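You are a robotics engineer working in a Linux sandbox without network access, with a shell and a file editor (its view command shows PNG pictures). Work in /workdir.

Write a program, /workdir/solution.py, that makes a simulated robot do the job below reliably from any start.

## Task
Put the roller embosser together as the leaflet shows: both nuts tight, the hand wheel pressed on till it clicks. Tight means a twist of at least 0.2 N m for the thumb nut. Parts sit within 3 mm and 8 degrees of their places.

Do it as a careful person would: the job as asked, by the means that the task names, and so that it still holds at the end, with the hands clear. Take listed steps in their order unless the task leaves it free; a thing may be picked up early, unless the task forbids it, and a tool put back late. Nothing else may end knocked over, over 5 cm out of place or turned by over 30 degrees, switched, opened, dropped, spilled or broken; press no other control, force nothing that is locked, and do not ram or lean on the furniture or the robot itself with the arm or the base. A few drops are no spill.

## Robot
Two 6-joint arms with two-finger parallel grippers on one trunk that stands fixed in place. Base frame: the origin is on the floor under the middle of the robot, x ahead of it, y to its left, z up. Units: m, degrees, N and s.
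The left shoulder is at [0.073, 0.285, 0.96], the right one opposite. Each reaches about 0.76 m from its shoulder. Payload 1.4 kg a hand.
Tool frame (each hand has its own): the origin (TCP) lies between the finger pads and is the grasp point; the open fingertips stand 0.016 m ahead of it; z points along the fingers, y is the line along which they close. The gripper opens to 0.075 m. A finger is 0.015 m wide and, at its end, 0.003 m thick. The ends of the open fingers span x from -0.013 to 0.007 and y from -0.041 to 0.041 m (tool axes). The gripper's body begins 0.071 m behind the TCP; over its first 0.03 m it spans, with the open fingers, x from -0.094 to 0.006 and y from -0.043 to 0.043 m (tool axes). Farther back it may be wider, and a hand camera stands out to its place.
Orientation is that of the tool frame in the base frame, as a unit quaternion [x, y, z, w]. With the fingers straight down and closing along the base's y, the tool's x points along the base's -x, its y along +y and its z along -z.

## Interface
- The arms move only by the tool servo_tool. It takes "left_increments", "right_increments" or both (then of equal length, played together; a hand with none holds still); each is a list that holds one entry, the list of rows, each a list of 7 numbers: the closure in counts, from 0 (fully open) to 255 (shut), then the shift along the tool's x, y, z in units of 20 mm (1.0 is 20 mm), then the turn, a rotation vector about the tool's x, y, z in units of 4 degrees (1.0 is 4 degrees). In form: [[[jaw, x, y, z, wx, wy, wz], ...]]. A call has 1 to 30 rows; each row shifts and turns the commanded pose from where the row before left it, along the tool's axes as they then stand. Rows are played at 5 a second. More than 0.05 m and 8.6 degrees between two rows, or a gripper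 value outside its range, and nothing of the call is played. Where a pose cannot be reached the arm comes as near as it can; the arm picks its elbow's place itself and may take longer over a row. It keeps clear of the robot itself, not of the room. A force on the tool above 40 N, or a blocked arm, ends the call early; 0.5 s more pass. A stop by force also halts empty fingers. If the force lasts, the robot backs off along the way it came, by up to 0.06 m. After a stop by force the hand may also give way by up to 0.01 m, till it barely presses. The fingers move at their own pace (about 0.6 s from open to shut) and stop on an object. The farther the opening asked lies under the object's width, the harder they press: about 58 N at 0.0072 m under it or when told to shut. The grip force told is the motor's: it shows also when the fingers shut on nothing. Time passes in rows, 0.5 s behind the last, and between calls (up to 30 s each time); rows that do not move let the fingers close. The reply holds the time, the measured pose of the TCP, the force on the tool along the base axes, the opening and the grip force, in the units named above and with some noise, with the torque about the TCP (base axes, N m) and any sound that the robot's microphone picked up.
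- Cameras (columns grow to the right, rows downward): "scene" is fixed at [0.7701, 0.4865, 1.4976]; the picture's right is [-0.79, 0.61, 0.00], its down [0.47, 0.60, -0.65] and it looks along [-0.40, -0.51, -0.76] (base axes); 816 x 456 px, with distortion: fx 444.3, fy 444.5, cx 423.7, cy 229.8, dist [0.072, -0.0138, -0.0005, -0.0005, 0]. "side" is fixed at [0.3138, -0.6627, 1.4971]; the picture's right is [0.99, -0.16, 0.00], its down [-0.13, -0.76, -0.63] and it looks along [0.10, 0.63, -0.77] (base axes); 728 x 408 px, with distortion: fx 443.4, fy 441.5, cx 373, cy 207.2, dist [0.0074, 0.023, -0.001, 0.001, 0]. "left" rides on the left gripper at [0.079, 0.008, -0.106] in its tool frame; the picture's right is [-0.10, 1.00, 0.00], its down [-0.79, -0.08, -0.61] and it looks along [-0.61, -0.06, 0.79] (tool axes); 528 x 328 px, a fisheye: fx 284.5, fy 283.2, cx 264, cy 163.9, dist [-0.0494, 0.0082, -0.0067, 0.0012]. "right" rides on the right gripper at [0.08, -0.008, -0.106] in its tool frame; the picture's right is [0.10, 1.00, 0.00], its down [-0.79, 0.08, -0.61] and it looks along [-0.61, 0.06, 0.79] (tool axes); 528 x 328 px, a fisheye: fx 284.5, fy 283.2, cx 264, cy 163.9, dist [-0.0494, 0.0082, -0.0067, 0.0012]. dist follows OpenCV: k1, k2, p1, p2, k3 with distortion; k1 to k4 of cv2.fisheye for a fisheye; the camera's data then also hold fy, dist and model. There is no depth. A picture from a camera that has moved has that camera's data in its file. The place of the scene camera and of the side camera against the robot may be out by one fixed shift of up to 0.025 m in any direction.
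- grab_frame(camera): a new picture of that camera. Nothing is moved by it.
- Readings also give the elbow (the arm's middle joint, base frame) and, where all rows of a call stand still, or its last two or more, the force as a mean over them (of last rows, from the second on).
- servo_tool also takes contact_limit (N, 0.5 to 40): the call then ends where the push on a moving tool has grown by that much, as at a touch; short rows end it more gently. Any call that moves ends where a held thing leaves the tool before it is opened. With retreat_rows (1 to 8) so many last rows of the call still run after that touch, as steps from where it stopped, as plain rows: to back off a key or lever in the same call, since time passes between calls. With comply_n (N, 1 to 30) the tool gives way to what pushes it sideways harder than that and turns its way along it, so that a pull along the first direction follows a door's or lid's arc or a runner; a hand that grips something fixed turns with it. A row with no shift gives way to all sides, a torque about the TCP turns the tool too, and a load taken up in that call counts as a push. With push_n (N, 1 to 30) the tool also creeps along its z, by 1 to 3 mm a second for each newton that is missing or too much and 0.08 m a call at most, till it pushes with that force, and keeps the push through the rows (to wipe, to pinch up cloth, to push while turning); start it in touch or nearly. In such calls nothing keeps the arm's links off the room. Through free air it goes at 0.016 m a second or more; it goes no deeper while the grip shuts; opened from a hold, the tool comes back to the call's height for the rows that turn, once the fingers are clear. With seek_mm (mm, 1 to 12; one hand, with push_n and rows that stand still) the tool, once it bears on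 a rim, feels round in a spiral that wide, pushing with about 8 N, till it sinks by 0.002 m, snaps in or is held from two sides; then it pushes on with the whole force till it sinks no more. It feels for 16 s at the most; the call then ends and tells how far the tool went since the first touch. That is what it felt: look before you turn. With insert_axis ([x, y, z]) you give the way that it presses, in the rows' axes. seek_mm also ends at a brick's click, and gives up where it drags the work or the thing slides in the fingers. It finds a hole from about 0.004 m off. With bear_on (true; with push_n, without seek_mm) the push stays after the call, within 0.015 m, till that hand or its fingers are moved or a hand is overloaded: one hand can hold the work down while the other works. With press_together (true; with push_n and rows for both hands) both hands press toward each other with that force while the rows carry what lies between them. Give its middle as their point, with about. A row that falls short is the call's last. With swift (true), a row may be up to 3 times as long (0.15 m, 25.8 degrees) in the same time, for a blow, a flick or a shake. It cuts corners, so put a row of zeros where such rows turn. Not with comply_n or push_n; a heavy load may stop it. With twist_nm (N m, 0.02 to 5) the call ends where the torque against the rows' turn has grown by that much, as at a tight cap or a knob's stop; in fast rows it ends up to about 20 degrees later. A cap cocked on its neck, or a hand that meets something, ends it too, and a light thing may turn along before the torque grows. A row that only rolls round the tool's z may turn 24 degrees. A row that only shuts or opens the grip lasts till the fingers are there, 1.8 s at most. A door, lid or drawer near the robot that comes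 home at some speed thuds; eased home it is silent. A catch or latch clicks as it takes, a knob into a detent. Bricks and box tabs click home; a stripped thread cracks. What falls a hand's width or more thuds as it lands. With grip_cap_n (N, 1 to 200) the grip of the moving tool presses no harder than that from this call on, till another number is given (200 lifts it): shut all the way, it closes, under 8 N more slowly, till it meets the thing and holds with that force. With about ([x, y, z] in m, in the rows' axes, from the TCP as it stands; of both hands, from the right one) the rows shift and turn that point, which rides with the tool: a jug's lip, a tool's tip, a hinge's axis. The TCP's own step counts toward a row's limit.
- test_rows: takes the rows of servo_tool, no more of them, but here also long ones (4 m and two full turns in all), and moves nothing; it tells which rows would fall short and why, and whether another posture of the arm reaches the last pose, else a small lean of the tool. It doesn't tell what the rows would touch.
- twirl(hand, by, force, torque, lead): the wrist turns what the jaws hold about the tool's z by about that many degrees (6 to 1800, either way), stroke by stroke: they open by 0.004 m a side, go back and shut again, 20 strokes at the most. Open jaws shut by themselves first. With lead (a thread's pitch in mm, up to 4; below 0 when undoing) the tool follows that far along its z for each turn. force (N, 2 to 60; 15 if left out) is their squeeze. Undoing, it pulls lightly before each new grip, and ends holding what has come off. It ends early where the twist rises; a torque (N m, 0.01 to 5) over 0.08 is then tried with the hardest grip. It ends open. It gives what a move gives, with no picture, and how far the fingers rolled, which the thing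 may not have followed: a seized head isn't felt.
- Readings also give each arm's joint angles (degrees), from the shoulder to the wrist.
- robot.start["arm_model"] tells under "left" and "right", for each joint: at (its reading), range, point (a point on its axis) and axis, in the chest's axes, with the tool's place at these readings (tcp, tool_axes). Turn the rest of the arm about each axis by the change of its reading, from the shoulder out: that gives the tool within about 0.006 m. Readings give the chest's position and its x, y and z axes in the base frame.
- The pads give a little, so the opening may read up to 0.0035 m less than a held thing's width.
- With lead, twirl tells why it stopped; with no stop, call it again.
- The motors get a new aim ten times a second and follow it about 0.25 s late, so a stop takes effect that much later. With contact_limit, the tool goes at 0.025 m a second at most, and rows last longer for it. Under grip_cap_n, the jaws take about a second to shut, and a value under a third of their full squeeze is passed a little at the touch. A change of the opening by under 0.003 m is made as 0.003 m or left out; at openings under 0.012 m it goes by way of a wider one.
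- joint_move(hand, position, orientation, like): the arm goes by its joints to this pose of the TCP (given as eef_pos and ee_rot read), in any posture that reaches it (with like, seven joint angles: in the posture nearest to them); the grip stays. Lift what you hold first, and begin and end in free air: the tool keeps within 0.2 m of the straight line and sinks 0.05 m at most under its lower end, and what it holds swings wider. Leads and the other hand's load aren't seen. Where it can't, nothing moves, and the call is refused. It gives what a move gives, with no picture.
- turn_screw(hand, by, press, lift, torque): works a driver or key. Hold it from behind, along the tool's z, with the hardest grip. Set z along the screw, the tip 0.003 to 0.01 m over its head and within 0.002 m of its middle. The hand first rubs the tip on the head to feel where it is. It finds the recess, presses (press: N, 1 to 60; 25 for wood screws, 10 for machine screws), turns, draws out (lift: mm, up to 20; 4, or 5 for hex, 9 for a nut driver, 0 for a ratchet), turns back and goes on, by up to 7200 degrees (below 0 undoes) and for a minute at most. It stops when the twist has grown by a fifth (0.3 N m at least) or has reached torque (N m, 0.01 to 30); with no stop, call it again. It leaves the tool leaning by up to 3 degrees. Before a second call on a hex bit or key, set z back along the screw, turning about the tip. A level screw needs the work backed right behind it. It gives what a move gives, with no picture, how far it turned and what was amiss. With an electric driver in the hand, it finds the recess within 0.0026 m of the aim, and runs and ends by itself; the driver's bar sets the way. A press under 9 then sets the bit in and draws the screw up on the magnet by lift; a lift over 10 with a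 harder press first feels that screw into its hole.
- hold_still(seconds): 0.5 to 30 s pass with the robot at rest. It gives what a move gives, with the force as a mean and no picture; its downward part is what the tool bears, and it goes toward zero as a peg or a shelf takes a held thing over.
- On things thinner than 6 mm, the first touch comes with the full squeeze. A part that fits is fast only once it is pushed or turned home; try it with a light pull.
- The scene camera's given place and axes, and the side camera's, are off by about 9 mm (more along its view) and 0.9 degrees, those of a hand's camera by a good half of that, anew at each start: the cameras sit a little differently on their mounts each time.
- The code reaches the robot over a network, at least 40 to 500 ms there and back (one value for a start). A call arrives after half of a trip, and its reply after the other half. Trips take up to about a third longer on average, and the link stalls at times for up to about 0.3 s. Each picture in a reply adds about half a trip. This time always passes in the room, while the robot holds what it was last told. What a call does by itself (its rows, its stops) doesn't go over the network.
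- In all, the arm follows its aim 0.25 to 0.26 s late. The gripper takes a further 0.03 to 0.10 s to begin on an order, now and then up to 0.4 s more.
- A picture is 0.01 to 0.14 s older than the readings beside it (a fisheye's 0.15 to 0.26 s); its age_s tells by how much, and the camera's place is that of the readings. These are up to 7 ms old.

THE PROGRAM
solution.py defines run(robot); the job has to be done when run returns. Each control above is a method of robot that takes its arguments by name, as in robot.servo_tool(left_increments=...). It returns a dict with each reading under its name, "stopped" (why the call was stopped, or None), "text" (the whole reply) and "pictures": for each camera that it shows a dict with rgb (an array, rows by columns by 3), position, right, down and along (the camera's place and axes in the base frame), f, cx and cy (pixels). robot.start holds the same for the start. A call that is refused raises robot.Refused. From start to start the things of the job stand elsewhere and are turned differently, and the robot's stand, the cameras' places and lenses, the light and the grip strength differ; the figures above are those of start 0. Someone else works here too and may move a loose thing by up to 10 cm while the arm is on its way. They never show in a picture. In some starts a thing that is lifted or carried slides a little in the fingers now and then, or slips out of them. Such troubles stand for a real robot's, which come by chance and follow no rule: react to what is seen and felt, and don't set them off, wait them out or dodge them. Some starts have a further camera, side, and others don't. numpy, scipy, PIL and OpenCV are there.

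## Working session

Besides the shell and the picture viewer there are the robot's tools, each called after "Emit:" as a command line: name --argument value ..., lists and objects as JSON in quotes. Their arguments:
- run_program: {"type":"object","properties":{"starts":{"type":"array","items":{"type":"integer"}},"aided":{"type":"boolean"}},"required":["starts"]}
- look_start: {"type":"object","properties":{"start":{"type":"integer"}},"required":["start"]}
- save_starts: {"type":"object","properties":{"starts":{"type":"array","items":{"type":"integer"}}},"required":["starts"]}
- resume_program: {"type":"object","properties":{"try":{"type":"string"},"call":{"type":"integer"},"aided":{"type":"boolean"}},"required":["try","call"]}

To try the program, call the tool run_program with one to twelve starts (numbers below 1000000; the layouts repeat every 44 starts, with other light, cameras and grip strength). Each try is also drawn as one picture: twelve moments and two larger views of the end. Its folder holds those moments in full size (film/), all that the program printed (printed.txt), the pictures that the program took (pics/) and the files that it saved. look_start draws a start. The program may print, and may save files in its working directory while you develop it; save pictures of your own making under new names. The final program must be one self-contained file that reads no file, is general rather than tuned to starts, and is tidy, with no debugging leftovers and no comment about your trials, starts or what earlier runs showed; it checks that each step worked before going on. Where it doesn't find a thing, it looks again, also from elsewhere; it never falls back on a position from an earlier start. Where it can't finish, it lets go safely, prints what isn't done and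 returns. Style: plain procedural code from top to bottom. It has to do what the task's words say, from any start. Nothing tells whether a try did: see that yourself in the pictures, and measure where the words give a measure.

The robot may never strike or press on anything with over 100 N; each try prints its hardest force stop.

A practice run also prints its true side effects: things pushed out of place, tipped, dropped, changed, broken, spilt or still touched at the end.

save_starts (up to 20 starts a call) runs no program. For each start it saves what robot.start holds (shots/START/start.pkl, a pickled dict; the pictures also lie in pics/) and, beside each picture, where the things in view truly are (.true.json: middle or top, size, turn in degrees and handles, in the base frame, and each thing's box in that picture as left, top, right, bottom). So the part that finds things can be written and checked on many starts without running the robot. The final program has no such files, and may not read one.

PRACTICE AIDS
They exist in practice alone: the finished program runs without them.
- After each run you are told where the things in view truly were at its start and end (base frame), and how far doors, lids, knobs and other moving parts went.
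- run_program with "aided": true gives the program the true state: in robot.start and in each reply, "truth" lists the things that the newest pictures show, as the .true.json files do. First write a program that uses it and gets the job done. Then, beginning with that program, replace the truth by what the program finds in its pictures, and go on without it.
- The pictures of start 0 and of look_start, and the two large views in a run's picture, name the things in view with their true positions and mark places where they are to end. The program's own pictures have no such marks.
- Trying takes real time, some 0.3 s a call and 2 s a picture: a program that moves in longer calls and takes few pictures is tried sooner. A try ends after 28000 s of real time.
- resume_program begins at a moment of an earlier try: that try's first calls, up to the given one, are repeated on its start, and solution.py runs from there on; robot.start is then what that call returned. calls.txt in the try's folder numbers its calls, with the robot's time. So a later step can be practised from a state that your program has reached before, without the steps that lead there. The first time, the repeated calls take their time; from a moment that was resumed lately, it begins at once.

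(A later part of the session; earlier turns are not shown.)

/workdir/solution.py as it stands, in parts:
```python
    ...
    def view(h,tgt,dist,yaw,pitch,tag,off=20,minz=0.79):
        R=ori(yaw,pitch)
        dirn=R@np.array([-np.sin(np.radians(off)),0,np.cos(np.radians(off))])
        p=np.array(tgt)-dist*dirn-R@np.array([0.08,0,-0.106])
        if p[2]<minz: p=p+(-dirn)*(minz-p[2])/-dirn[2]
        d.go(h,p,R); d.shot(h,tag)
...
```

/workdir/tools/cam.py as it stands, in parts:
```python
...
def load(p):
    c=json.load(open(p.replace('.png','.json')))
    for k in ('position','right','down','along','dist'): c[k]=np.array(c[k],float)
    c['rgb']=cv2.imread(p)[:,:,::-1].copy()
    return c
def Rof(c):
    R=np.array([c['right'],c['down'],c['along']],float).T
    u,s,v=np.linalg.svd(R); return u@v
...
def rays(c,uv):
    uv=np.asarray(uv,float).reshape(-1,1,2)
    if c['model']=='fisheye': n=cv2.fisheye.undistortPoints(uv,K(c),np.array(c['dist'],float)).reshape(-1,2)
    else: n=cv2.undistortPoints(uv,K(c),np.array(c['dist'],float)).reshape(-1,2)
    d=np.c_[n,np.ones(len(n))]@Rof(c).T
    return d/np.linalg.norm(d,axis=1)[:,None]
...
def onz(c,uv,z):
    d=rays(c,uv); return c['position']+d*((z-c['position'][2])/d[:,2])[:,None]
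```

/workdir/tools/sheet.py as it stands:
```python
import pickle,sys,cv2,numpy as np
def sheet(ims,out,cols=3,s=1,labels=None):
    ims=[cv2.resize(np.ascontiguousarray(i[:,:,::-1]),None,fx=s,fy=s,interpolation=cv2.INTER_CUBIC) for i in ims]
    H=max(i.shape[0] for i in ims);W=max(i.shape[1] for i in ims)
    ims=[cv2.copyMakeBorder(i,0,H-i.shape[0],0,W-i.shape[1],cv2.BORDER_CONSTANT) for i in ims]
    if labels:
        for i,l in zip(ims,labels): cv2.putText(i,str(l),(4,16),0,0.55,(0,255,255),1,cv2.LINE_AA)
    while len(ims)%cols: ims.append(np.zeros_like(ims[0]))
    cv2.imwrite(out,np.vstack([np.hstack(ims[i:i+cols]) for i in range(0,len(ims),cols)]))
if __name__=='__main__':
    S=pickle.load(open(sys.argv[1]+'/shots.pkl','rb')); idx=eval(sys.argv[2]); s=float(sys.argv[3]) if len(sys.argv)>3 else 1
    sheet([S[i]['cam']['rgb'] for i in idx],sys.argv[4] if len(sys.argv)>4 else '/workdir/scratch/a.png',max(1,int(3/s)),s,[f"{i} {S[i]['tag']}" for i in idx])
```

View /workdir/scratch/a.png

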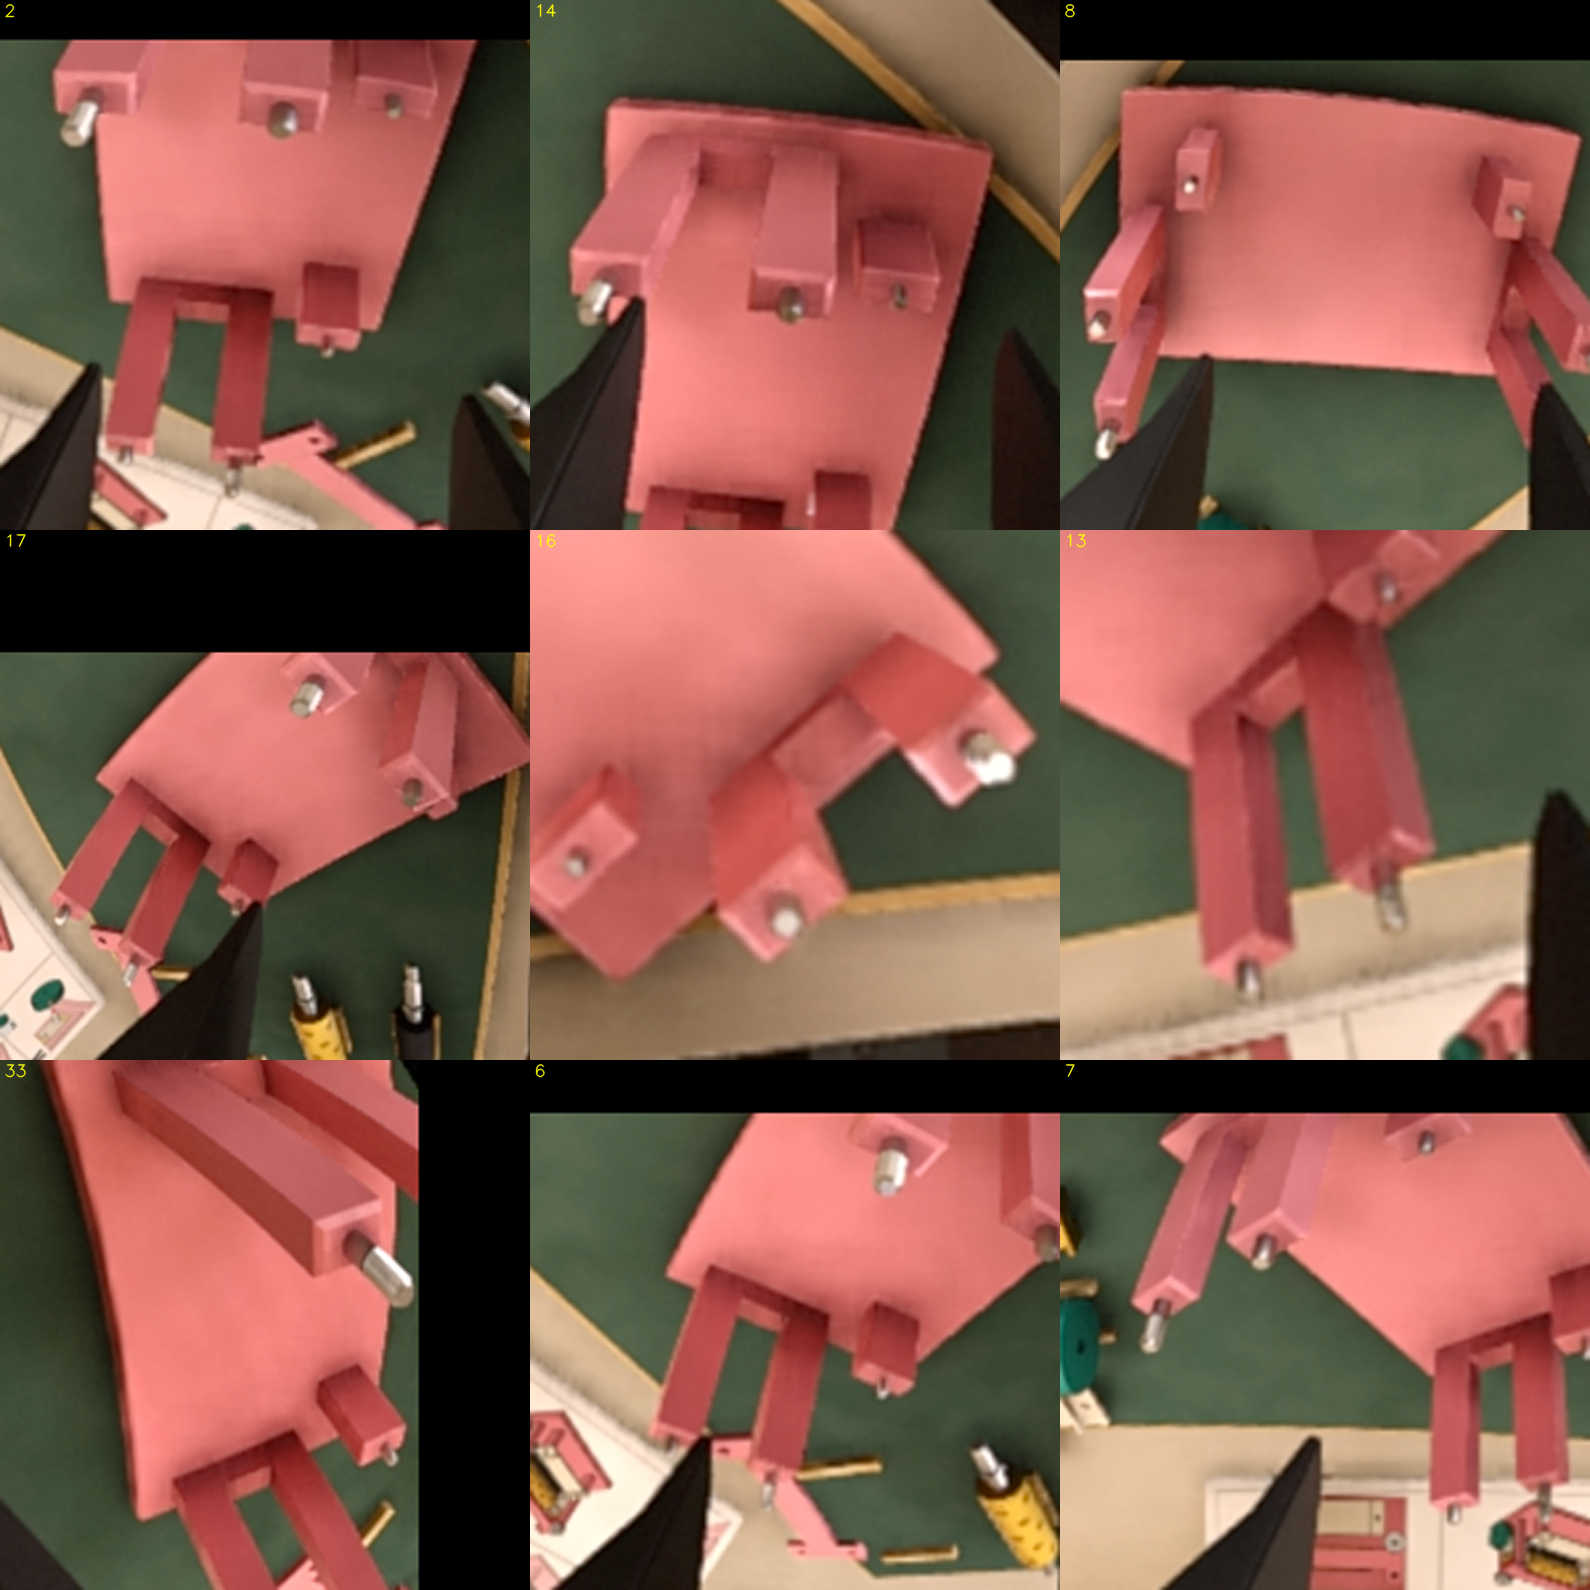

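View /workdir/scratch/b.png

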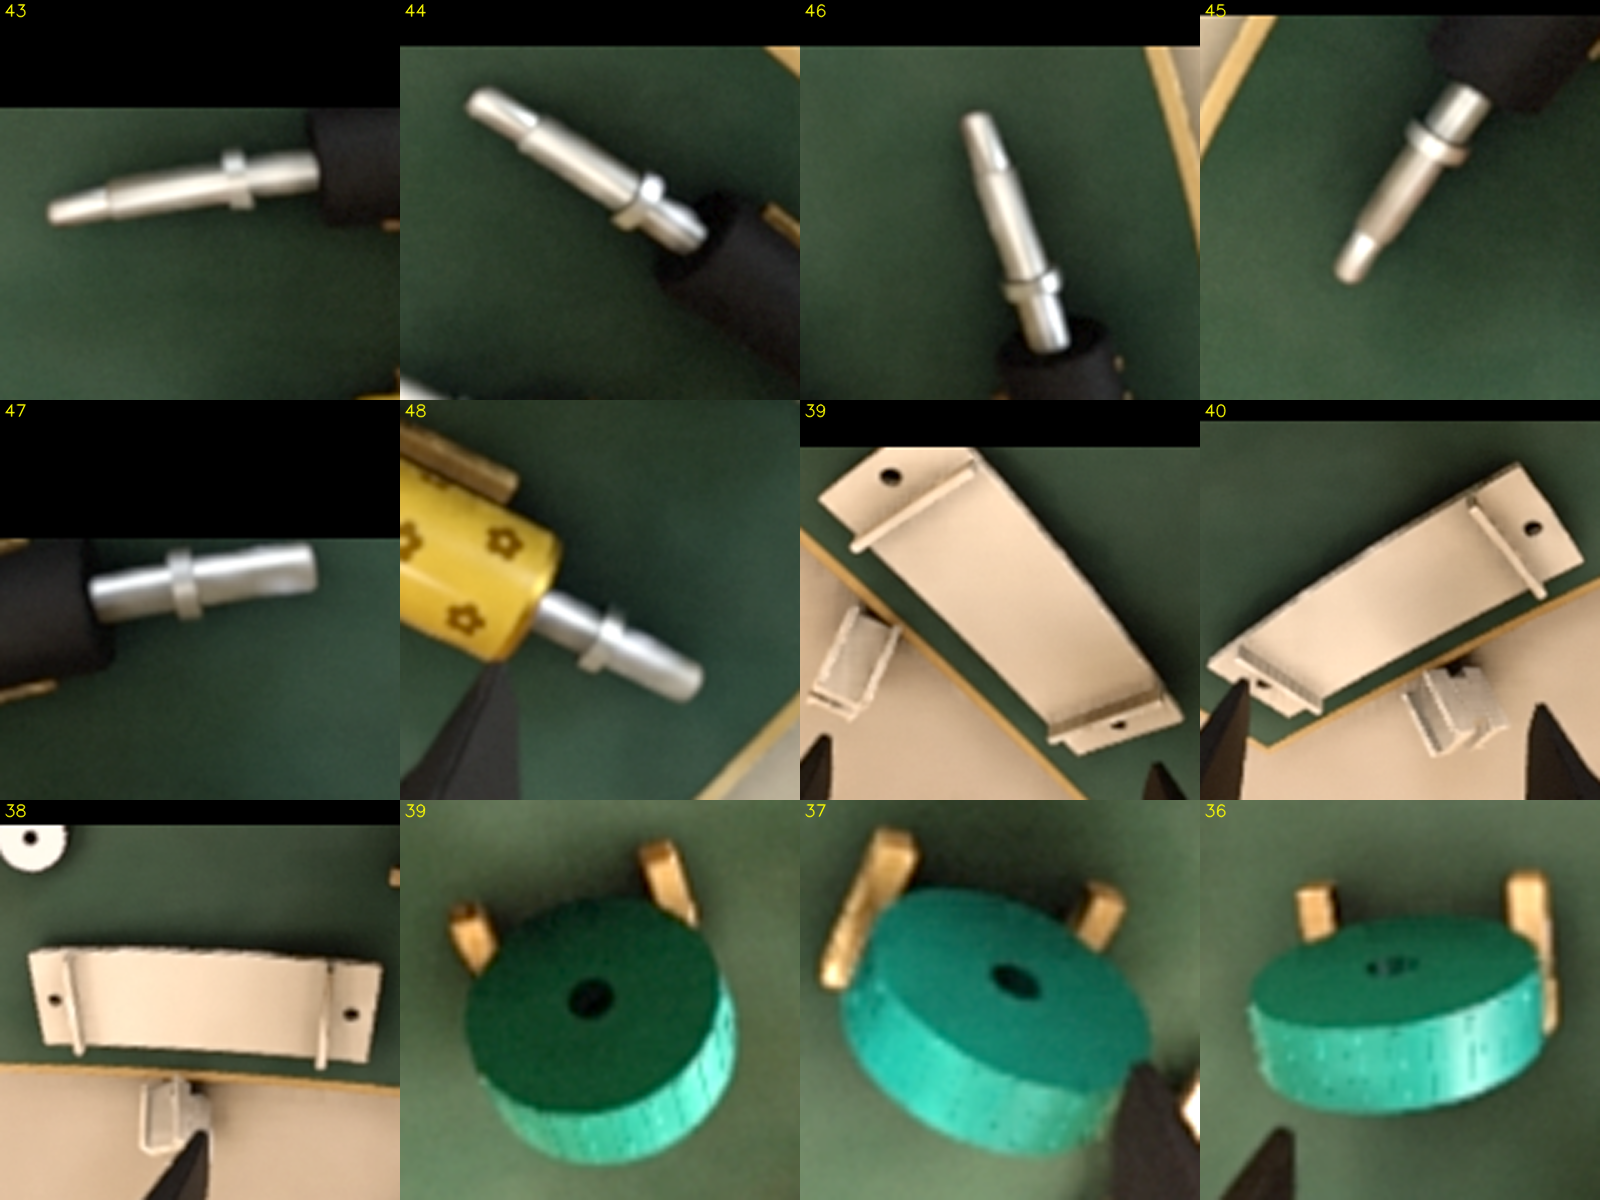

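```bash
cd /workdir; python3 - <<'E'
import sys; sys.path.insert(0,'tools')
from cam import *
import glob,pickle
np.set_printoptions(suppress=True,precision=1,linewidth=200)
fs=sorted(glob.glob('runs/005_start19/pics/*.png'));fs=[f for f in fs if '000_' not in f]
c=load(fs[8])
def px(p): 
    x=330+(p[0]-1040+.5)/4-.5; y=200+(p[1]-440+.5)/4-.5
    return (527-x,327-y)
def n(p):
    d=rays(c,[px(q) for q in p])@Rof(c); return (d[:,:2]/d[:,2:]).astype(np.float32)
H=cv2.getPerspectiveTransform(n([(1062,520),(1508,452),(1532,758),(1088,878)]),np.float32([(-94,62.5),(94,62.5),(94,-62.5),(-94,-62.5)]))
print(cv2.perspectiveTransform(n([(1106,585),(1117,708),(1489,515),(1500,624),(1183,784),(1459,715),(1076,563),(1137,553),(1141,607),(1481,651),(1475,607),(1161,730),(1165,848),(1477,765),(1526,503),(1547,497),(1556,614),(1210,780),(1443,718)])[None],H)[0])
S=pickle.load(open('runs/007_start0/shots.pkl','rb'))
# crop coords -> pixels
def cp(x,y,w,u,v): return (int(x-w/2)+(u%530+.5)*w/530-.5,int(y-w/2)+(v%530+.5)*w/530-.5)
from scipy.spatial.transform import Rotation as Rot
cams={}
for i,cr,P,uv in ((8,(245,85,220),[(94,-62.5,10),(-94,-62.5,10),(-94,62.5,10)],[(1124,93),(1579,135),(1528,376)]),):
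    pass
for i in (8,2,14,33):
    print(i,S[i]['cam']['position']*1000,S[i]['r']['right_joint angles'])
# mat corners with the read camera
for i,uv in ((18,[(121,23)]),(26,[(328,90),(29,115)]),(31,[(92,80),(482,83)]),(48,[(413,26)]),(50,[(397,109),(97,201)])):
    print(i,onz(S[i]['cam'],uv,0.749)*1000)
E
```

```text
[[-81.2  38.8]
 [-80.8  -3.6]
 [ 79.7  39.5]
 [ 80.   -3.9]
 [-59.1 -34.7]
 [ 56.8 -34.9]
 [-90.7  47.5]
 [-69.3  48.2]
 [-69.7  29.7]
 [ 69.4 -12.3]
 [ 68.    5.4]
 [-65.9 -14. ]
 [-66.6 -56.9]
 [ 65.  -57.3]
 [100.1  41. ]
 [112.3  41.4]
 [110.9  -6.5]
 [-49.2 -35.3]
 [ 49.  -34.2]]
8 [ 399.    50.8 1022.3] [31.4, 57.1, 0.0, 34.5, 88.4, 89.8, 86.1]
2 [ 327.6 -115.   977.5] [35.9, 29.7, 0.0, 84.4, 47.0, 90.4, 0.8]
14 [ 347.8  -99.5 1001.1] [35.9, 48.4, 0.0, 54.4, 75.1, 90.1, 0.9]
33 [ 412.9 -199.7  929.9] [12.9, 55.9, 0.0, 57.7, 65.9, 90.0, 12.7]
18 [[ 342.4 -373.4  749. ]]
26 [[ 344.3 -382.1  749. ]
 [ 573.8 -395.3  749. ]]
31 [[ 613.  -391.   749. ]
 [ 344.3 -374.4  749. ]]
48 [[348.8 373.  749. ]]
50 [[348.6 373.8 749. ]
 [640.9 394.5 749. ]]
```

```bash
mkdir -p /workdir/src; cd /workdir; cat > src/a_geom.py <<'E'
import cv2
import numpy as np
from scipy.spatial import ConvexHull
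from scipy.spatial.transform import Rotation

MM = 0.001
X, Y, Z = np.eye(3)


# ---------------------------------------------------------------- poses (4 x 4 matrices)

def pose(rotation=None, position=(0, 0, 0)):
    result = np.eye(4)
    if rotation is not None:
        result[:3, :3] = rotation
    result[:3, 3] = position
    return result


def shift(x=0.0, y=0.0, z=0.0):
    return pose(None, (x, y, z))


def spin(rotation_vector):
    return cv2.Rodrigues(np.asarray(rotation_vector, float))[0]


def turn(axis, degrees):
    return pose(spin(np.asarray(axis) * np.radians(degrees)))


def spin_of(rotation):
    return Rotation.from_matrix(rotation[:3, :3]).as_rotvec()


def inverse(a):
    return pose(a[:3, :3].T, -a[:3, :3].T @ a[:3, 3])


def apply(a, points):
    return np.asarray(points) @ a[:3, :3].T + a[:3, 3]


def unit(vectors):
    return vectors / np.maximum(np.linalg.norm(vectors, axis=-1, keepdims=True), 1e-12)


def nudged(a, step, pivot=None):
    """Pose a, shifted by step[:3] and turned by step[3:] about the pivot (its own origin by default)."""
    pivot = a[:3, 3] if pivot is None else pivot
    rotation = spin(step[3:6])
    return pose(rotation @ a[:3, :3], pivot + rotation @ (a[:3, 3] - pivot) + step[:3])


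def gap(a, b, pivot=None):
    """The step that takes pose a to pose b, as nudged takes it."""
    pivot = a[:3, 3] if pivot is None else pivot
    change = b @ inverse(a)
    return np.r_[apply(change, pivot) - pivot, spin_of(change)]


def apart(a, b):
    """Distance (m) and angle (degrees) between two poses."""
    step = gap(a, b)
    return np.linalg.norm(step[:3]), np.degrees(np.linalg.norm(step[3:]))


def angle_between(u, v):
    return np.degrees(np.arccos(np.clip(unit(u) @ unit(v), -1, 1)))


def heading(vector):
    return np.degrees(np.arctan2(vector[1], vector[0]))


def skew(v):
    return np.array([[0, -v[2], v[1]], [v[2], 0, -v[0]], [-v[1], v[0], 0.0]])


# ---------------------------------------------------------------- shapes made of boxes and rods

def hull_planes(corners):
    return np.unique(ConvexHull(corners).equations.round(7), axis=0)


def inside(pieces, points, margin=0.0):
    """Which points lie in (or within the margin of) any of the convex pieces."""
    found = np.zeros(len(points), bool)
    for planes in pieces:
        found |= (points @ planes[:, :3].T + planes[:, 3]).max(1) < margin
    return found


def blocked(pieces, points, eye, margin=-0.12 * MM):
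    """Which points have one of the convex pieces between them and the eye."""
    found = np.zeros(len(points), bool)
    for planes in pieces:
        start = points @ planes[:, :3].T + planes[:, 3] - margin
        slope = (planes[:, :3] @ eye + planes[:, 3] - margin) - start
        slope[np.abs(slope) < 1e-12] = 1e-12
        where = -start / slope
        enter = np.where(slope < 0, where, 0).max(1)
        leave = np.where(slope > 0, where, 1).min(1)
        found |= np.maximum(enter, 0) < np.minimum(leave, 1)
    return found


def circle(axis, centre, radius, count):
    """Points on a circle round a coordinate axis, and their tangents."""
    u, v = np.eye(3)[(axis + 1) % 3], np.eye(3)[(axis + 2) % 3]
    angles = (np.arange(count)[:, None] + 0.5) * 2 * np.pi / count
    return centre + radius * (np.cos(angles) * u + np.sin(angles) * v), np.cos(angles) * v - np.sin(angles) * u


def spaced(low, high, step):
    count = max(1, int(round((high - low) / step)))
    return low + (np.arange(count) + 0.5) * (high - low) / count


def make_shape(boxes=(), rods=(), holes=(), step=1.0):
    """Boxes (x0, x1, y0, y1, z0, z1), rods (axis, start, length, radius), holes (axis, centre, radius), in mm."""
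    boxes = [np.sort(np.reshape(box, (3, 2)) * MM, axis=1) for box in boxes]
    rods = [(axis, np.array(start) * MM, length * MM, radius * MM) for axis, start, length, radius in rods]
    step *= MM
    corners = [np.stack(np.meshgrid(*box), -1).reshape(-1, 3) for box in boxes]
    corners += [np.vstack([circle(axis, start + end * np.eye(3)[axis], radius, 20)[0] for end in (0, length)])
                for axis, start, length, radius in rods]
    pieces = [hull_planes(c) for c in corners]
    points, tangents, asides, skin, normals = [], [], [], [], []
    for box in boxes:
        for axis in range(3):
            u, v = (axis + 1) % 3, (axis + 2) % 3
            for a in box[u]:
                for b in box[v]:
                    line = np.zeros((len(spaced(*box[axis], step)), 3))
                    line[:, axis], line[:, u], line[:, v] = spaced(*box[axis], step), a, b
                    points.append(line)
                    tangents.append(np.eye(3)[[axis] * len(line)])
                    asides.append(np.eye(3)[[u] * len(line)])
            for side, outward in zip(box[axis], (-1, 1)):
                grid = np.stack(np.meshgrid(spaced(*box[u], 2 * step), spaced(*box[v], 2 * step)), -1).reshape(-1, 2)
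                face = np.full((len(grid), 3), side)
                face[:, [u, v]] = grid
                skin.append(face)
                normals.append(outward * np.eye(3)[[axis] * len(face)])
    for axis, start, length, radius in rods:
        along = np.eye(3)[axis]
        for end, outward in ((0, -1), (length, 1)):
            ring, tangent = circle(axis, start + end * along, radius, max(12, int(6.3 * radius / step)))
            points.append(ring)
            tangents.append(tangent)
            asides.append(np.tile(along, (len(ring), 1)))
            for share in (0.5, 0.8):
                skin.append(circle(axis, start + end * along, share * radius, max(6, int(2 * radius / step)))[0])
                normals.append(np.tile(outward * along, (len(skin[-1]), 1)))
        for place in spaced(0, length, 2 * step):
            ring, tangent = circle(axis, start + place * along, radius, max(8, int(3 * radius / step)))
            skin.append(ring)
            normals.append(np.cross(tangent, along))
    points, tangents, asides = np.vstack(points), np.vstack(tangents), np.vstack(asides)
    across = np.cross(tangents, asides)
    filled = sum(inside(pieces, points + 0.25 * MM * (a * asides + b * across)).astype(int) for a in (-1, 1) for b in (-1, 1))
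    points, tangents = points[filled % 2 == 1], tangents[filled % 2 == 1]
    for axis, centre, radius in holes:
        ring, tangent = circle(axis, np.array(centre) * MM, radius * MM, 20)
        points, tangents = np.vstack([points, ring]), np.vstack([tangents, tangent])
    skin, normals = np.vstack(skin), np.vstack(normals)
    bare = ~inside(pieces, skin + 0.3 * MM * normals)
    return {"pieces": pieces, "points": points, "tangents": tangents, "rods": rods, "step": step,
            "corners": np.vstack(corners), "skin": skin[bare], "normals": normals[bare]}


def outline(shape, eye):
    """Points and tangents on those edges of a shape that are seen from the eye (all in the shape's frame)."""
    points, tangents = [shape["points"]], [shape["tangents"]]
    for axis, start, length, radius in shape["rods"]:
        along = np.eye(3)[axis]
        toward = (eye - start) * (1 - along)
        sine = min(radius / max(np.linalg.norm(toward), 1e-9), 1.0)
        for side in (-1, 1):
            offset = radius * (sine * unit(toward) + side * np.sqrt(1 - sine ** 2) * np.cross(along, unit(toward)))
            points.append(start + offset + spaced(0, length, shape["step"])[:, None] * along)
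            tangents.append(np.tile(along, (len(points[-1]), 1)))
    points, tangents = np.vstack(points), np.vstack(tangents)
    seen = ~blocked(shape["pieces"], points, eye)
    return points[seen], tangents[seen]
E
cat > src/b_track.py <<'E'


# ---------------------------------------------------------------- pictures

def project(lens, points, with_slope=False):
    """Pixels of points given in the frame of a fisheye camera, and optionally d(pixel) / d(point)."""
    x, y, z = points[:, 0], points[:, 1], points[:, 2]
    radius = np.maximum(np.hypot(x, y), 1e-9)
    angle = np.minimum(np.arctan2(radius, z), 1.35)
    k = lens["dist"]
    a2 = angle ** 2
    scale = angle * (1 + a2 * (k[0] + a2 * (k[1] + a2 * (k[2] + a2 * k[3])))) / radius
    focal = np.array([lens["f"], lens["fy"]])
    pixels = points[:, :2] * scale[:, None] * focal + [lens["cx"], lens["cy"]]
    if not with_slope:
        return pixels
    growth = (1 + a2 * (3 * k[0] + a2 * (5 * k[1] + a2 * (7 * k[2] + a2 * 9 * k[3])))) / (radius ** 2 + z ** 2)
    outward = points[:, :2] / radius[:, None]
    slope = np.zeros((len(points), 2, 3))
    slope[:, :, :2] = scale[:, None, None] * np.eye(2) + (growth * z - scale)[:, None, None] * outward[:, :, None] * outward[:, None, :]
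    slope[:, :, 2] = -(growth * radius)[:, None] * outward
    return pixels, slope * focal[:, None]


def sight_lines(lens, pixels):
    """Unit directions, in the camera's frame, of the given pixels."""
    flat = (np.reshape(pixels, (-1, 2)) - [lens["cx"], lens["cy"]]) / [lens["f"], lens["fy"]]
    bent = np.maximum(np.linalg.norm(flat, axis=1), 1e-9)
    angles = np.linspace(0, 1.35, 300)
    table = angles * np.polyval(np.r_[lens["dist"][3::-1], 1], angles ** 2)
    angle = np.interp(bent, table, angles)
    return np.c_[flat * (np.sin(angle) / bent)[:, None], np.cos(angle)]


def sample(image, pixels):
    """The image's values at an array of (column, row) places."""
    flat = np.reshape(pixels, (-1, 2)).astype(np.float32)
    padded = np.resize(flat, ((len(flat) // 1024 + 1) * 1024, 2)).reshape(-1, 1024, 2)
    values = cv2.remap(image, padded, None, cv2.INTER_LINEAR, borderMode=cv2.BORDER_REPLICATE)
    return values.reshape((-1,) + image.shape[2:])[:len(flat)].reshape(pixels.shape[:-1] + image.shape[2:])


def in_picture(view, pixels, border=3):
    rows, columns = view["rgb"].shape[:2]
    return (pixels > border).all(-1) & (pixels < [columns - 1 - border, rows - 1 - border]).all(-1)


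def prepare(picture):
    """A view: the picture with its colour gradients, scaled so that its grain has the size 1."""
    rgb = picture["rgb"].astype(np.float32)
    smooth = cv2.GaussianBlur(rgb, (0, 0), 0.7)
    smooth = np.sqrt(smooth + 12)
    dx, dy = cv2.Scharr(smooth, -1, 1, 0), cv2.Scharr(smooth, -1, 0, 1)
    strength = np.sqrt((dx ** 2 + dy ** 2).sum(2))
    grain = max(np.median(strength[rgb.max(2) > 40]), 1.2)
    dx, dy = dx / grain, dy / grain
    xx, yy, xy = (dx * dx).sum(2), (dy * dy).sum(2), (dx * dy).sum(2)
    lens = {key: picture[key] for key in ("f", "fy", "cx", "cy", "dist")}
    given = pose(Rotation.from_matrix(np.array([picture["right"], picture["down"], picture["along"]]).T).as_matrix(), picture["position"])
    return {"rgb": rgb, "lens": lens, "given": given, "dx": dx, "dy": dy, "grain": grain,
            "lines": np.dstack([xx - yy, 2 * xy]) / (xx + yy + 9)[:, :, None]}


def seen_edges(view, shape, in_camera, covers=()):
    """Edge points of a shape that a view shows: their places in the camera's frame, pixels and normals."""
    points, tangents = outline(shape, inverse(in_camera)[:3, 3])
    points, tangents = apply(in_camera, points), tangents @ in_camera[:3, :3].T
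    pixels, slope = project(view["lens"], points, True)
    along = np.einsum("nij,nj->ni", slope, tangents)
    size = np.linalg.norm(along, axis=1) * np.linalg.norm(points, axis=1) / view["lens"]["f"]
    keep = in_picture(view, pixels) & (size > 0.15) & (points[:, 2] > 0.01)
    for pieces, cover_in_camera, margin in covers:
        back = inverse(cover_in_camera)
        keep[keep] = ~blocked(pieces, apply(back, points[keep]), back[:3, 3], margin)
    normals = unit(along[keep][:, ::-1] * [1, -1])
    length = np.linalg.norm(along[keep], axis=1) * shape["step"]
    return {"points": points[keep], "pixels": pixels[keep], "normals": normals, "length": np.minimum(length, 3.0),
            "slope": np.einsum("ni,nij->nj", normals, slope[keep])}


def match_edges(view, edges, reach):
    """For each edge point, how far along its normal the picture's edge lies (pixels), and how sure that is."""
    offsets = np.arange(-reach - 1, reach + 1.01, 0.5)
    normals = edges["normals"][:, None, None, :]
    aside = normals[..., ::-1] * [1, -1]
    places = edges["pixels"][:, None, None, :] + offsets[:, None, None] * normals + np.array([-1.0, 0, 1])[:, None] * aside
    dx, dy = sample(view["dx"], places).mean(2), sample(view["dy"], places).mean(2)
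    nx, ny = edges["normals"][:, 0, None, None], edges["normals"][:, 1, None, None]
    across = np.linalg.norm(dx * nx + dy * ny, axis=2)
    along = np.linalg.norm(dx * ny - dy * nx, axis=2)
    left, middle, right = across[:, :-2], across[:, 1:-1], across[:, 2:]
    peak = (middle >= left) & (middle > right) & (middle > 1.8 * along[:, 1:-1]) & (middle > 1.3)
    sure = peak * middle ** 2 / (middle ** 2 + 16)
    best = np.argmax(sure * np.exp(-0.5 * (offsets[1:-1] / (0.6 * reach)) ** 2), axis=1)
    pick = np.arange(len(best)), best
    bend = np.minimum(left[pick] - 2 * middle[pick] + right[pick], -1e-6)
    return offsets[1:-1][best] + np.clip(0.25 * (left[pick] - right[pick]) / bend, -0.3, 0.3), sure[pick]
E
cat > tools/lib.py <<'E'
import glob,pickle,sys,os,time
def src(*names):
    g={}
    code=''.join(open(f).read() for f in sorted(glob.glob('/workdir/src/*.py')) if not names or os.path.basename(f)[0] in names)
    return code
E
cat > scratch/ba.py <<'E'
import sys; sys.path.insert(0,'/workdir/tools')
from lib import *
exec(src('a','b'))
from sheet import sheet
np.set_printoptions(suppress=True,precision=2,linewidth=200)
S=pickle.load(open('/workdir/runs/007_start0/shots.pkl','rb'))
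def frame_shape(p,step=2.0):
    B=[(-94,94,-62.5,62.5,0,p['base'])];R=[]
    for s in(-1,1):
        x0,x1=s*p['px']-p['pw']/2,s*p['px']+p['pw']/2
        B.append((x0,x1,p['ay']-p['gap']/2,p['ay']+p['gap']/2,p['base'],p['sill']))
        for t in(-1,1):
            B.append((x0,x1,p['ay']+t*p['gap']/2,p['ay']+t*p['out'],p['base'],p['top']))
            R.append((2,(s*p['px'],p['ay']+t*p['sy'],p['top']),(p['stud'] if s==t else p['pin'])-p['top'],p['sr'] if s==t else p['pr']))
        B.append((s*p['fx']-p['fw']/2,s*p['fx']+p['fw']/2,p['fy']-p['fl']/2,p['fy']+p['fl']/2,p['base'],p['ftop']))
        R.append((2,(s*p['fx'],p['fy'],p['ftop']),p['fpin']-p['ftop'],p['fr']))
    return make_shape(B,R,step=step)
FP=dict(base=10,px=80,pw=13,ay=17.5,gap=23,out=29.5,sill=20,top=92,sy=21,stud=111,pin=100,sr=3,pr=2.5,fx=58,fw=12,fy=-34.5,fl=20,ftop=44,fpin=52,fr=2)
def draw(view,items,s=3):
    im=cv2.resize((255*(view['rgb']/255)**0.8).astype(np.uint8),None,fx=s,fy=s,interpolation=cv2.INTER_CUBIC)
    for e in items:
        for u in e['pixels']: cv2.circle(im,(int((u[0]+.5)*s*16-8),int((u[1]+.5)*s*16-8)),12,(0,255,255),-1,cv2.LINE_AA,4)
    return im
def fit(view,shape,T,reaches,covers=()):
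    for reach in reaches:
        e=seen_edges(view,shape,T,covers)
        d,w=match_edges(view,e,reach)
        J=np.c_[e['slope'],np.cross(e['points']-T[:3,3],e['slope'])]
        x=np.zeros(6)
        for k in range(4):
            ww=w*e['length']/(1+((d-J@x)/(0.3*reach))**2)
            x=np.linalg.solve(J.T@(J*ww[:,None])+np.diag([1e4]*3+[100]*3),J.T@(ww*d))
        T=nudged(T,x)
    return T,(w*(abs(d)<1)).mean()
if __name__=='__main__':
    F=shift(0.457,-0.013,0.749)@turn(Z,-145)
    sh=frame_shape(FP); ims=[]
    for i in (2,8,14,17):
        v=prepare(S[i]['cam']); T=inverse(v['given'])@F
        t=time.time();T1,q=fit(v,sh,T,[16,16,12,12,8,8,6,4,3,3,2]);print(i,q,v['grain'],time.time()-t,gap(v['given'],F@inverse(T1))*([1000]*3+[57.3]*3))
        ims.append(draw(v,[seen_edges(v,sh,T1)])[:650,400:1200])
    sheet(ims,'/workdir/scratch/a.png',2)
E
python3 scratch/ba.py
```

```text
2 0.13858178758954143 3.0418854 0.22016143798828125 [15.27 18.41 42.02 -1.82 10.21 -7.6 ]
8 0.5536346017451942 4.3511276 0.2588462829589844 [-23.83   8.94   5.19   1.37  -5.68   1.67]
14 0.11321532417028507 3.096578 0.24356436729431152 [ 22.33  -1.27 -11.24   3.16   6.65  -3.68]
17 0.2873784010195618 5.9668074 0.21615147590637207 [-8.94 -6.18 -6.54  6.4  -5.47  0.95]
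```

View /workdir/scratch/a.png

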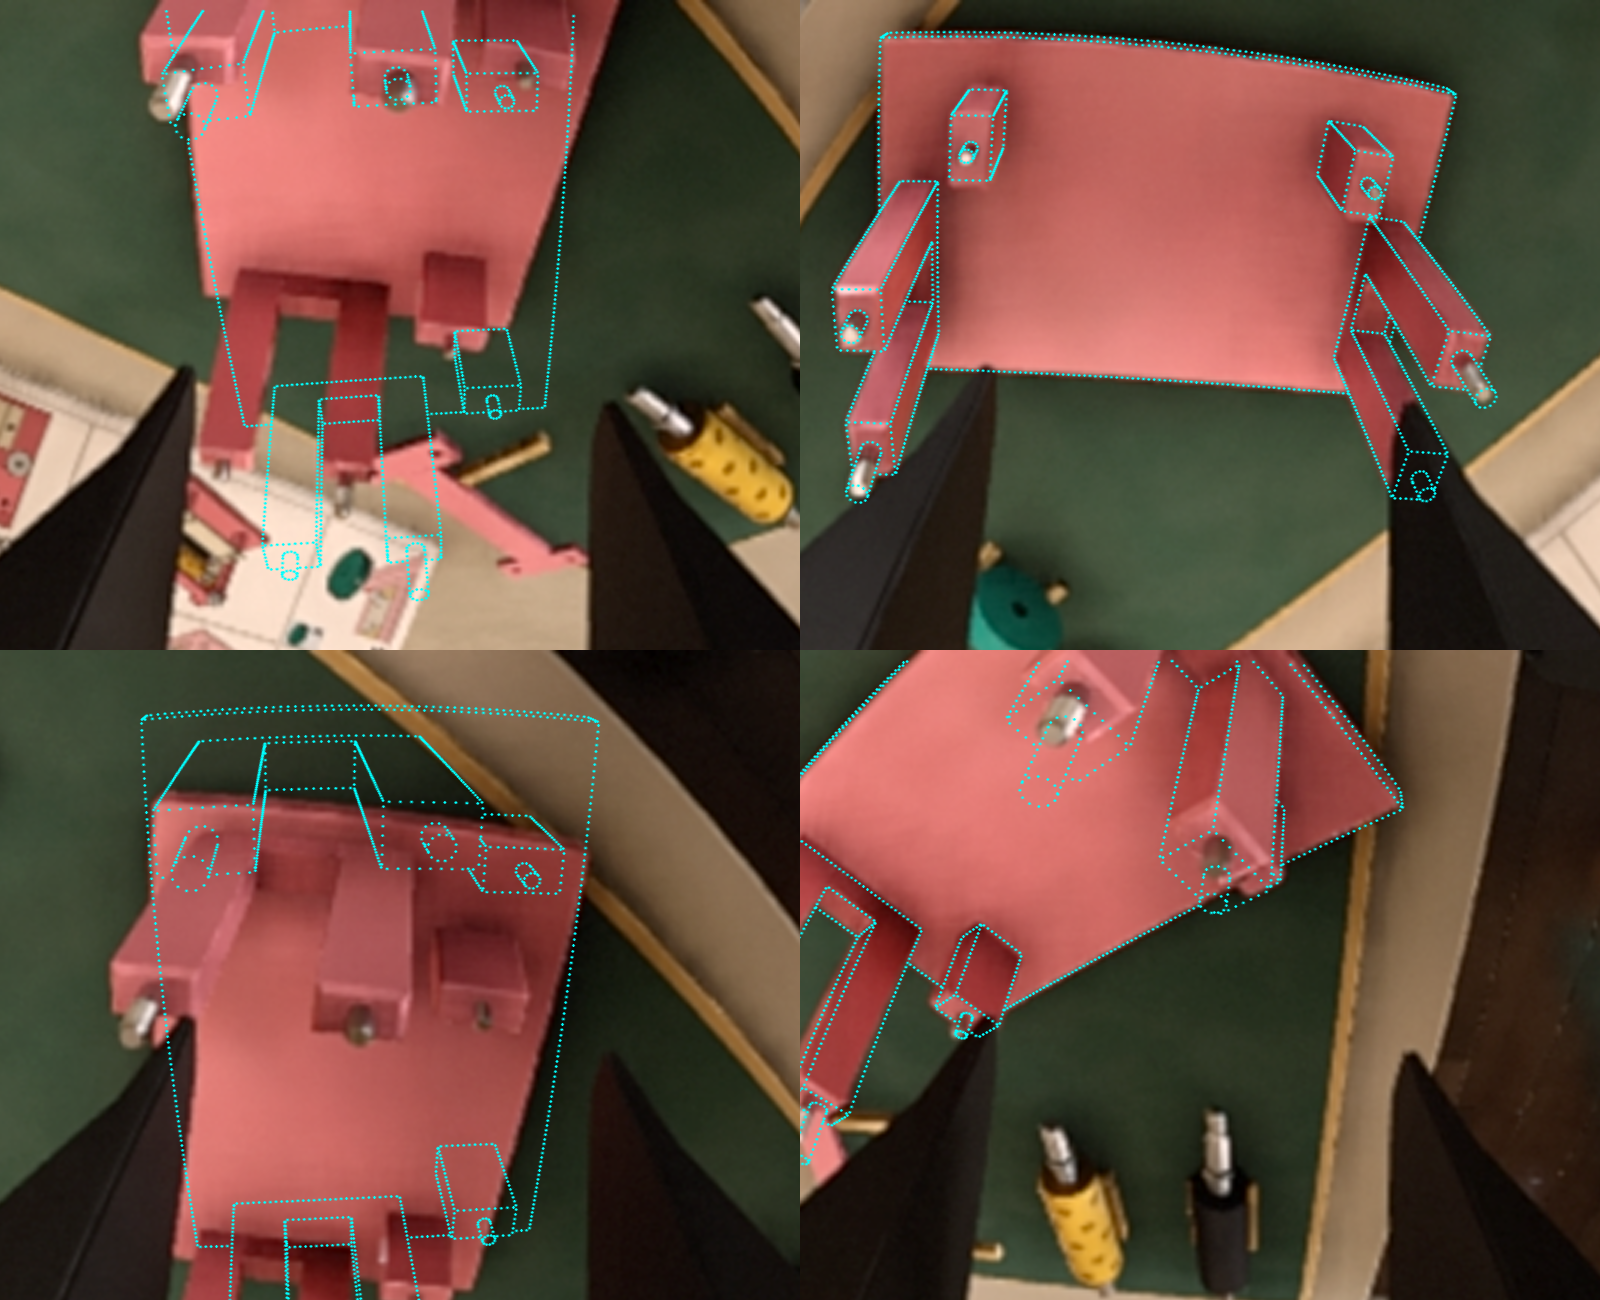

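```bash
cd /workdir; cat > scratch/kin.py <<'E'
import sys; sys.path.insert(0,'/workdir/tools')
from lib import *
exec(src('a','b'))
np.set_printoptions(suppress=True,precision=2,linewidth=200)
JI=[0,1,3,4,5,6]
def arm_of(st,h):
    m=st['arm_model'][h]; c=np.array(st['chest position'])
    return dict(at=np.radians(m['at'])[JI],pt=np.array(m['point'])[JI]+c,ax=unit(np.array(m['axis'])[JI]),tcp=pose(Rotation.from_matrix(np.array(m['tool_axes']).T).as_matrix(),np.array(m['tcp'])+c),range=np.radians(m['range'])[JI])
def fk(a,q):
    T=np.eye(4);P=[];A=[]
    for p,ax,d in zip(a['pt'],a['ax'],q-a['at']):
        P.append(apply(T,p));A.append(T[:3,:3]@ax)
        R=spin(ax*d);T=T@pose(R,p-R@p)
    return T@a['tcp'],np.array(P),np.array(A)
def read(r,h): return pose(Rotation.from_quat(r[h+'_ee_rot']).as_matrix(),r[h+'_eef_pos'])
def qof(r,h): return np.radians(r[h+'_joint angles'])[JI]
if __name__=='__main__':
    st=pickle.load(open('/workdir/shots/0/start.pkl','rb'))
    S=pickle.load(open('/workdir/runs/007_start0/shots.pkl','rb'))
    for s in S[::4]:
        h=s['hand'];a=arm_of(st,h);T,_,_=fk(a,qof(s['r'],h));v=prepare(s['cam'])
        C=inverse(read(s['r'],h))@v['given']
        print(h,gap(T,read(s['r'],h))*([1000]*3+[57.3]*3),C[:3,3]*1000,np.degrees(spin_of(C)),s['r'][h+'_joint angles'])
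    for k in (0,1,2,3,19):
      st=pickle.load(open(f'/workdir/shots/{k}/start.pkl','rb'))
      for h in('left','right'):
        a=arm_of(st,h);T,P,A=fk(a,np.zeros(6));C=inverse(read(st,h))@prepare(st['pictures'][h])['given']
        print(k,h,C[:3,3]*1000,np.degrees(spin_of(C)),st['pictures'][h]['f'],st['pictures'][h]['cx'],st['pictures'][h]['dist'][0])
        if k==0:print(P*1000,A,T)
E
python3 scratch/kin.py
```

```text
right [ 0.15 -0.02 -0.47  0.03  0.06  0.1 ] [  79.41   -7.89 -106.46] [-30.45 -27.72  81.14] [31.2, 54.3, 0.0, 37.5, 88.2, 89.9, 31.3]
right [ 0.08  0.73 -0.18 -0.06 -0.03  0.01] [  79.87   -7.82 -106.06] [-30.68 -27.7   81.05] [39.8, 58.5, 0.0, 31.6, 87.8, 89.3, -68.0]
right [ 0.35  0.04 -0.49 -0.02 -0.06  0.03] [  79.42   -7.8  -106.09] [-30.45 -27.76  81.05] [31.4, 57.1, 0.0, 34.5, 88.4, 89.8, 86.1]
right [ 0.55 -0.21 -0.18 -0.01  0.09  0.06] [  79.49   -7.88 -105.9 ] [-30.59 -27.76  81.16] [36.8, 58.5, 0.0, 32.2, 87.1, 98.8, 81.9]
right [-0.06 -0.22 -0.42 -0.    0.12 -0.11] [  79.71   -7.79 -106.46] [-30.62 -27.62  81.1 ] [43.2, 27.9, 0.0, 89.7, 60.7, 90.3, -117.8]
right [ 0.58  0.21 -0.06  0.01 -0.09  0.07] [  79.15   -8.   -106.43] [-30.46 -27.71  81.11] [2.3, 22.1, 0.0, 121.8, 25.6, 101.0, 46.3]
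right [ 0.19  0.26 -0.06 -0.06 -0.05  0.14] [  79.82   -8.26 -106.36] [-30.54 -27.66  81.24] [-13.7, 23.8, 0.0, 119.6, 28.5, 77.2, -57.6]
right [ 0.17 -0.18 -0.01 -0.1  -0.08  0.  ] [  78.98   -8.43 -106.31] [-30.55 -27.57  81.16] [-7.1, 59.9, 0.0, 55.4, 63.5, 90.1, -7.1]
right [ 0.18 -0.11 -0.24 -0.13 -0.03 -0.11] [  79.11   -7.79 -106.27] [-30.5  -27.65  81.01] [-9.8, 46.7, 0.0, 80.5, 49.0, 99.1, 69.6]
right [ 0.21 -0.48 -0.4  -0.04 -0.07 -0.02] [  79.39   -8.05 -106.53] [-30.65 -27.57  81.17] [19.5, 49.3, 0.0, 70.1, 59.7, 90.2, -60.3]
right [ 0.39 -0.19  0.07 -0.02 -0.08  0.03] [  79.41   -7.56 -106.31] [-30.43 -27.75  81.08] [4.3, 69.2, 0.0, 31.2, 68.0, 101.0, 48.1]
left [ 0.12 -0.13 -0.18 -0.02  0.07 -0.02] [  79.15    7.91 -106.05] [-28.47 -31.37  91.76] [17.4, 33.1, 0.0, 90.7, 51.9, 98.6, 61.8]
left [ 0.09 -0.18 -0.26 -0.1  -0.    0.06] [  79.11    8.02 -106.26] [-28.47 -31.31  91.87] [-5.3, 34.2, 0.0, 96.4, 42.1, 96.6, 38.7]
left [-0.04 -0.1   0.03  0.02  0.02  0.03] [  79.24    8.31 -106.34] [-28.26 -31.29  91.83] [3.0, 78.0, 0.0, 14.2, 84.9, 91.1, 9.6]
left [ 0.    0.09 -0.37 -0.08 -0.01  0.03] [  79.19    8.09 -106.49] [-28.44 -31.26  91.82] [0.0, -1.3, 0.0, 107.2, 60.1, 90.4, -0.2]
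0 left [  79.18    8.12 -106.41] [-28.37 -31.23  91.83] 284.5 264.0 -0.0494
[[  59.8   299.9   919.2 ]
 [  79.78  299.83  960.1 ]
 [  79.81  299.91 1224.09]
 [  19.75  299.82 1469.04]
 [ -19.75  299.89 1543.04]
 [  19.75  264.59 1543.09]] [[ 0.  0. -1.]
 [-0.  1.  0.]
 [-0.  1. -0.]
 [-0.  1. -0.]
 [-1. -0.  0.]
 [ 0.  1. -0.]] [[ 1.   -0.    0.    0.06]
 [ 0.    0.   -1.    0.13]
 [ 0.    1.    0.    1.54]
 [ 0.    0.    0.    1.  ]]
0 right [  79.15   -8.04 -106.33] [-30.47 -27.72  81.09] 284.5 264.0 -0.0494
[[  59.8  -300.1   919.2 ]
 [  79.77 -300.11  960.1 ]
 [  79.82 -300.13 1224.06]
 [  19.8  -300.06 1469.01]
 [ -19.78 -300.07 1543.02]
 [  19.72 -264.78 1543.09]] [[ 0.  0.  1.]
 [ 0.  1.  0.]
 [ 0.  1.  0.]
 [ 0.  1.  0.]
 [ 1. -0. -0.]
 [-0.  1. -0.]] [[ 1.   -0.   -0.    0.06]
 [ 0.   -0.    1.   -0.13]
 [-0.   -1.   -0.    1.54]
 [ 0.    0.    0.    1.  ]]
1 left [  79.86    7.89 -106.47] [-28.34 -31.52  91.75] 284.5 264.0 -0.0494
1 right [  79.56   -7.42 -106.17] [-30.45 -27.78  81.15] 284.5 264.0 -0.0494
2 left [  79.19    7.73 -106.43] [-28.58 -31.33  91.71] 284.5 264.0 -0.0494
2 right [  79.61   -7.65 -106.1 ] [-30.7  -27.76  81.  ] 284.5 264.0 -0.0494
3 left [  79.79    7.75 -106.51] [-28.53 -31.49  91.74] 284.5 264.0 -0.0494
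3 right [  79.8    -7.76 -106.35] [-30.57 -27.81  81.08] 284.5 264.0 -0.0494
19 left [  79.61    7.85 -106.38] [-28.34 -31.38  91.84] 284.5 264.0 -0.0494
19 right [  79.07   -7.41 -105.31] [-30.47 -27.64  81.15] 284.5 264.0 -0.0494
```

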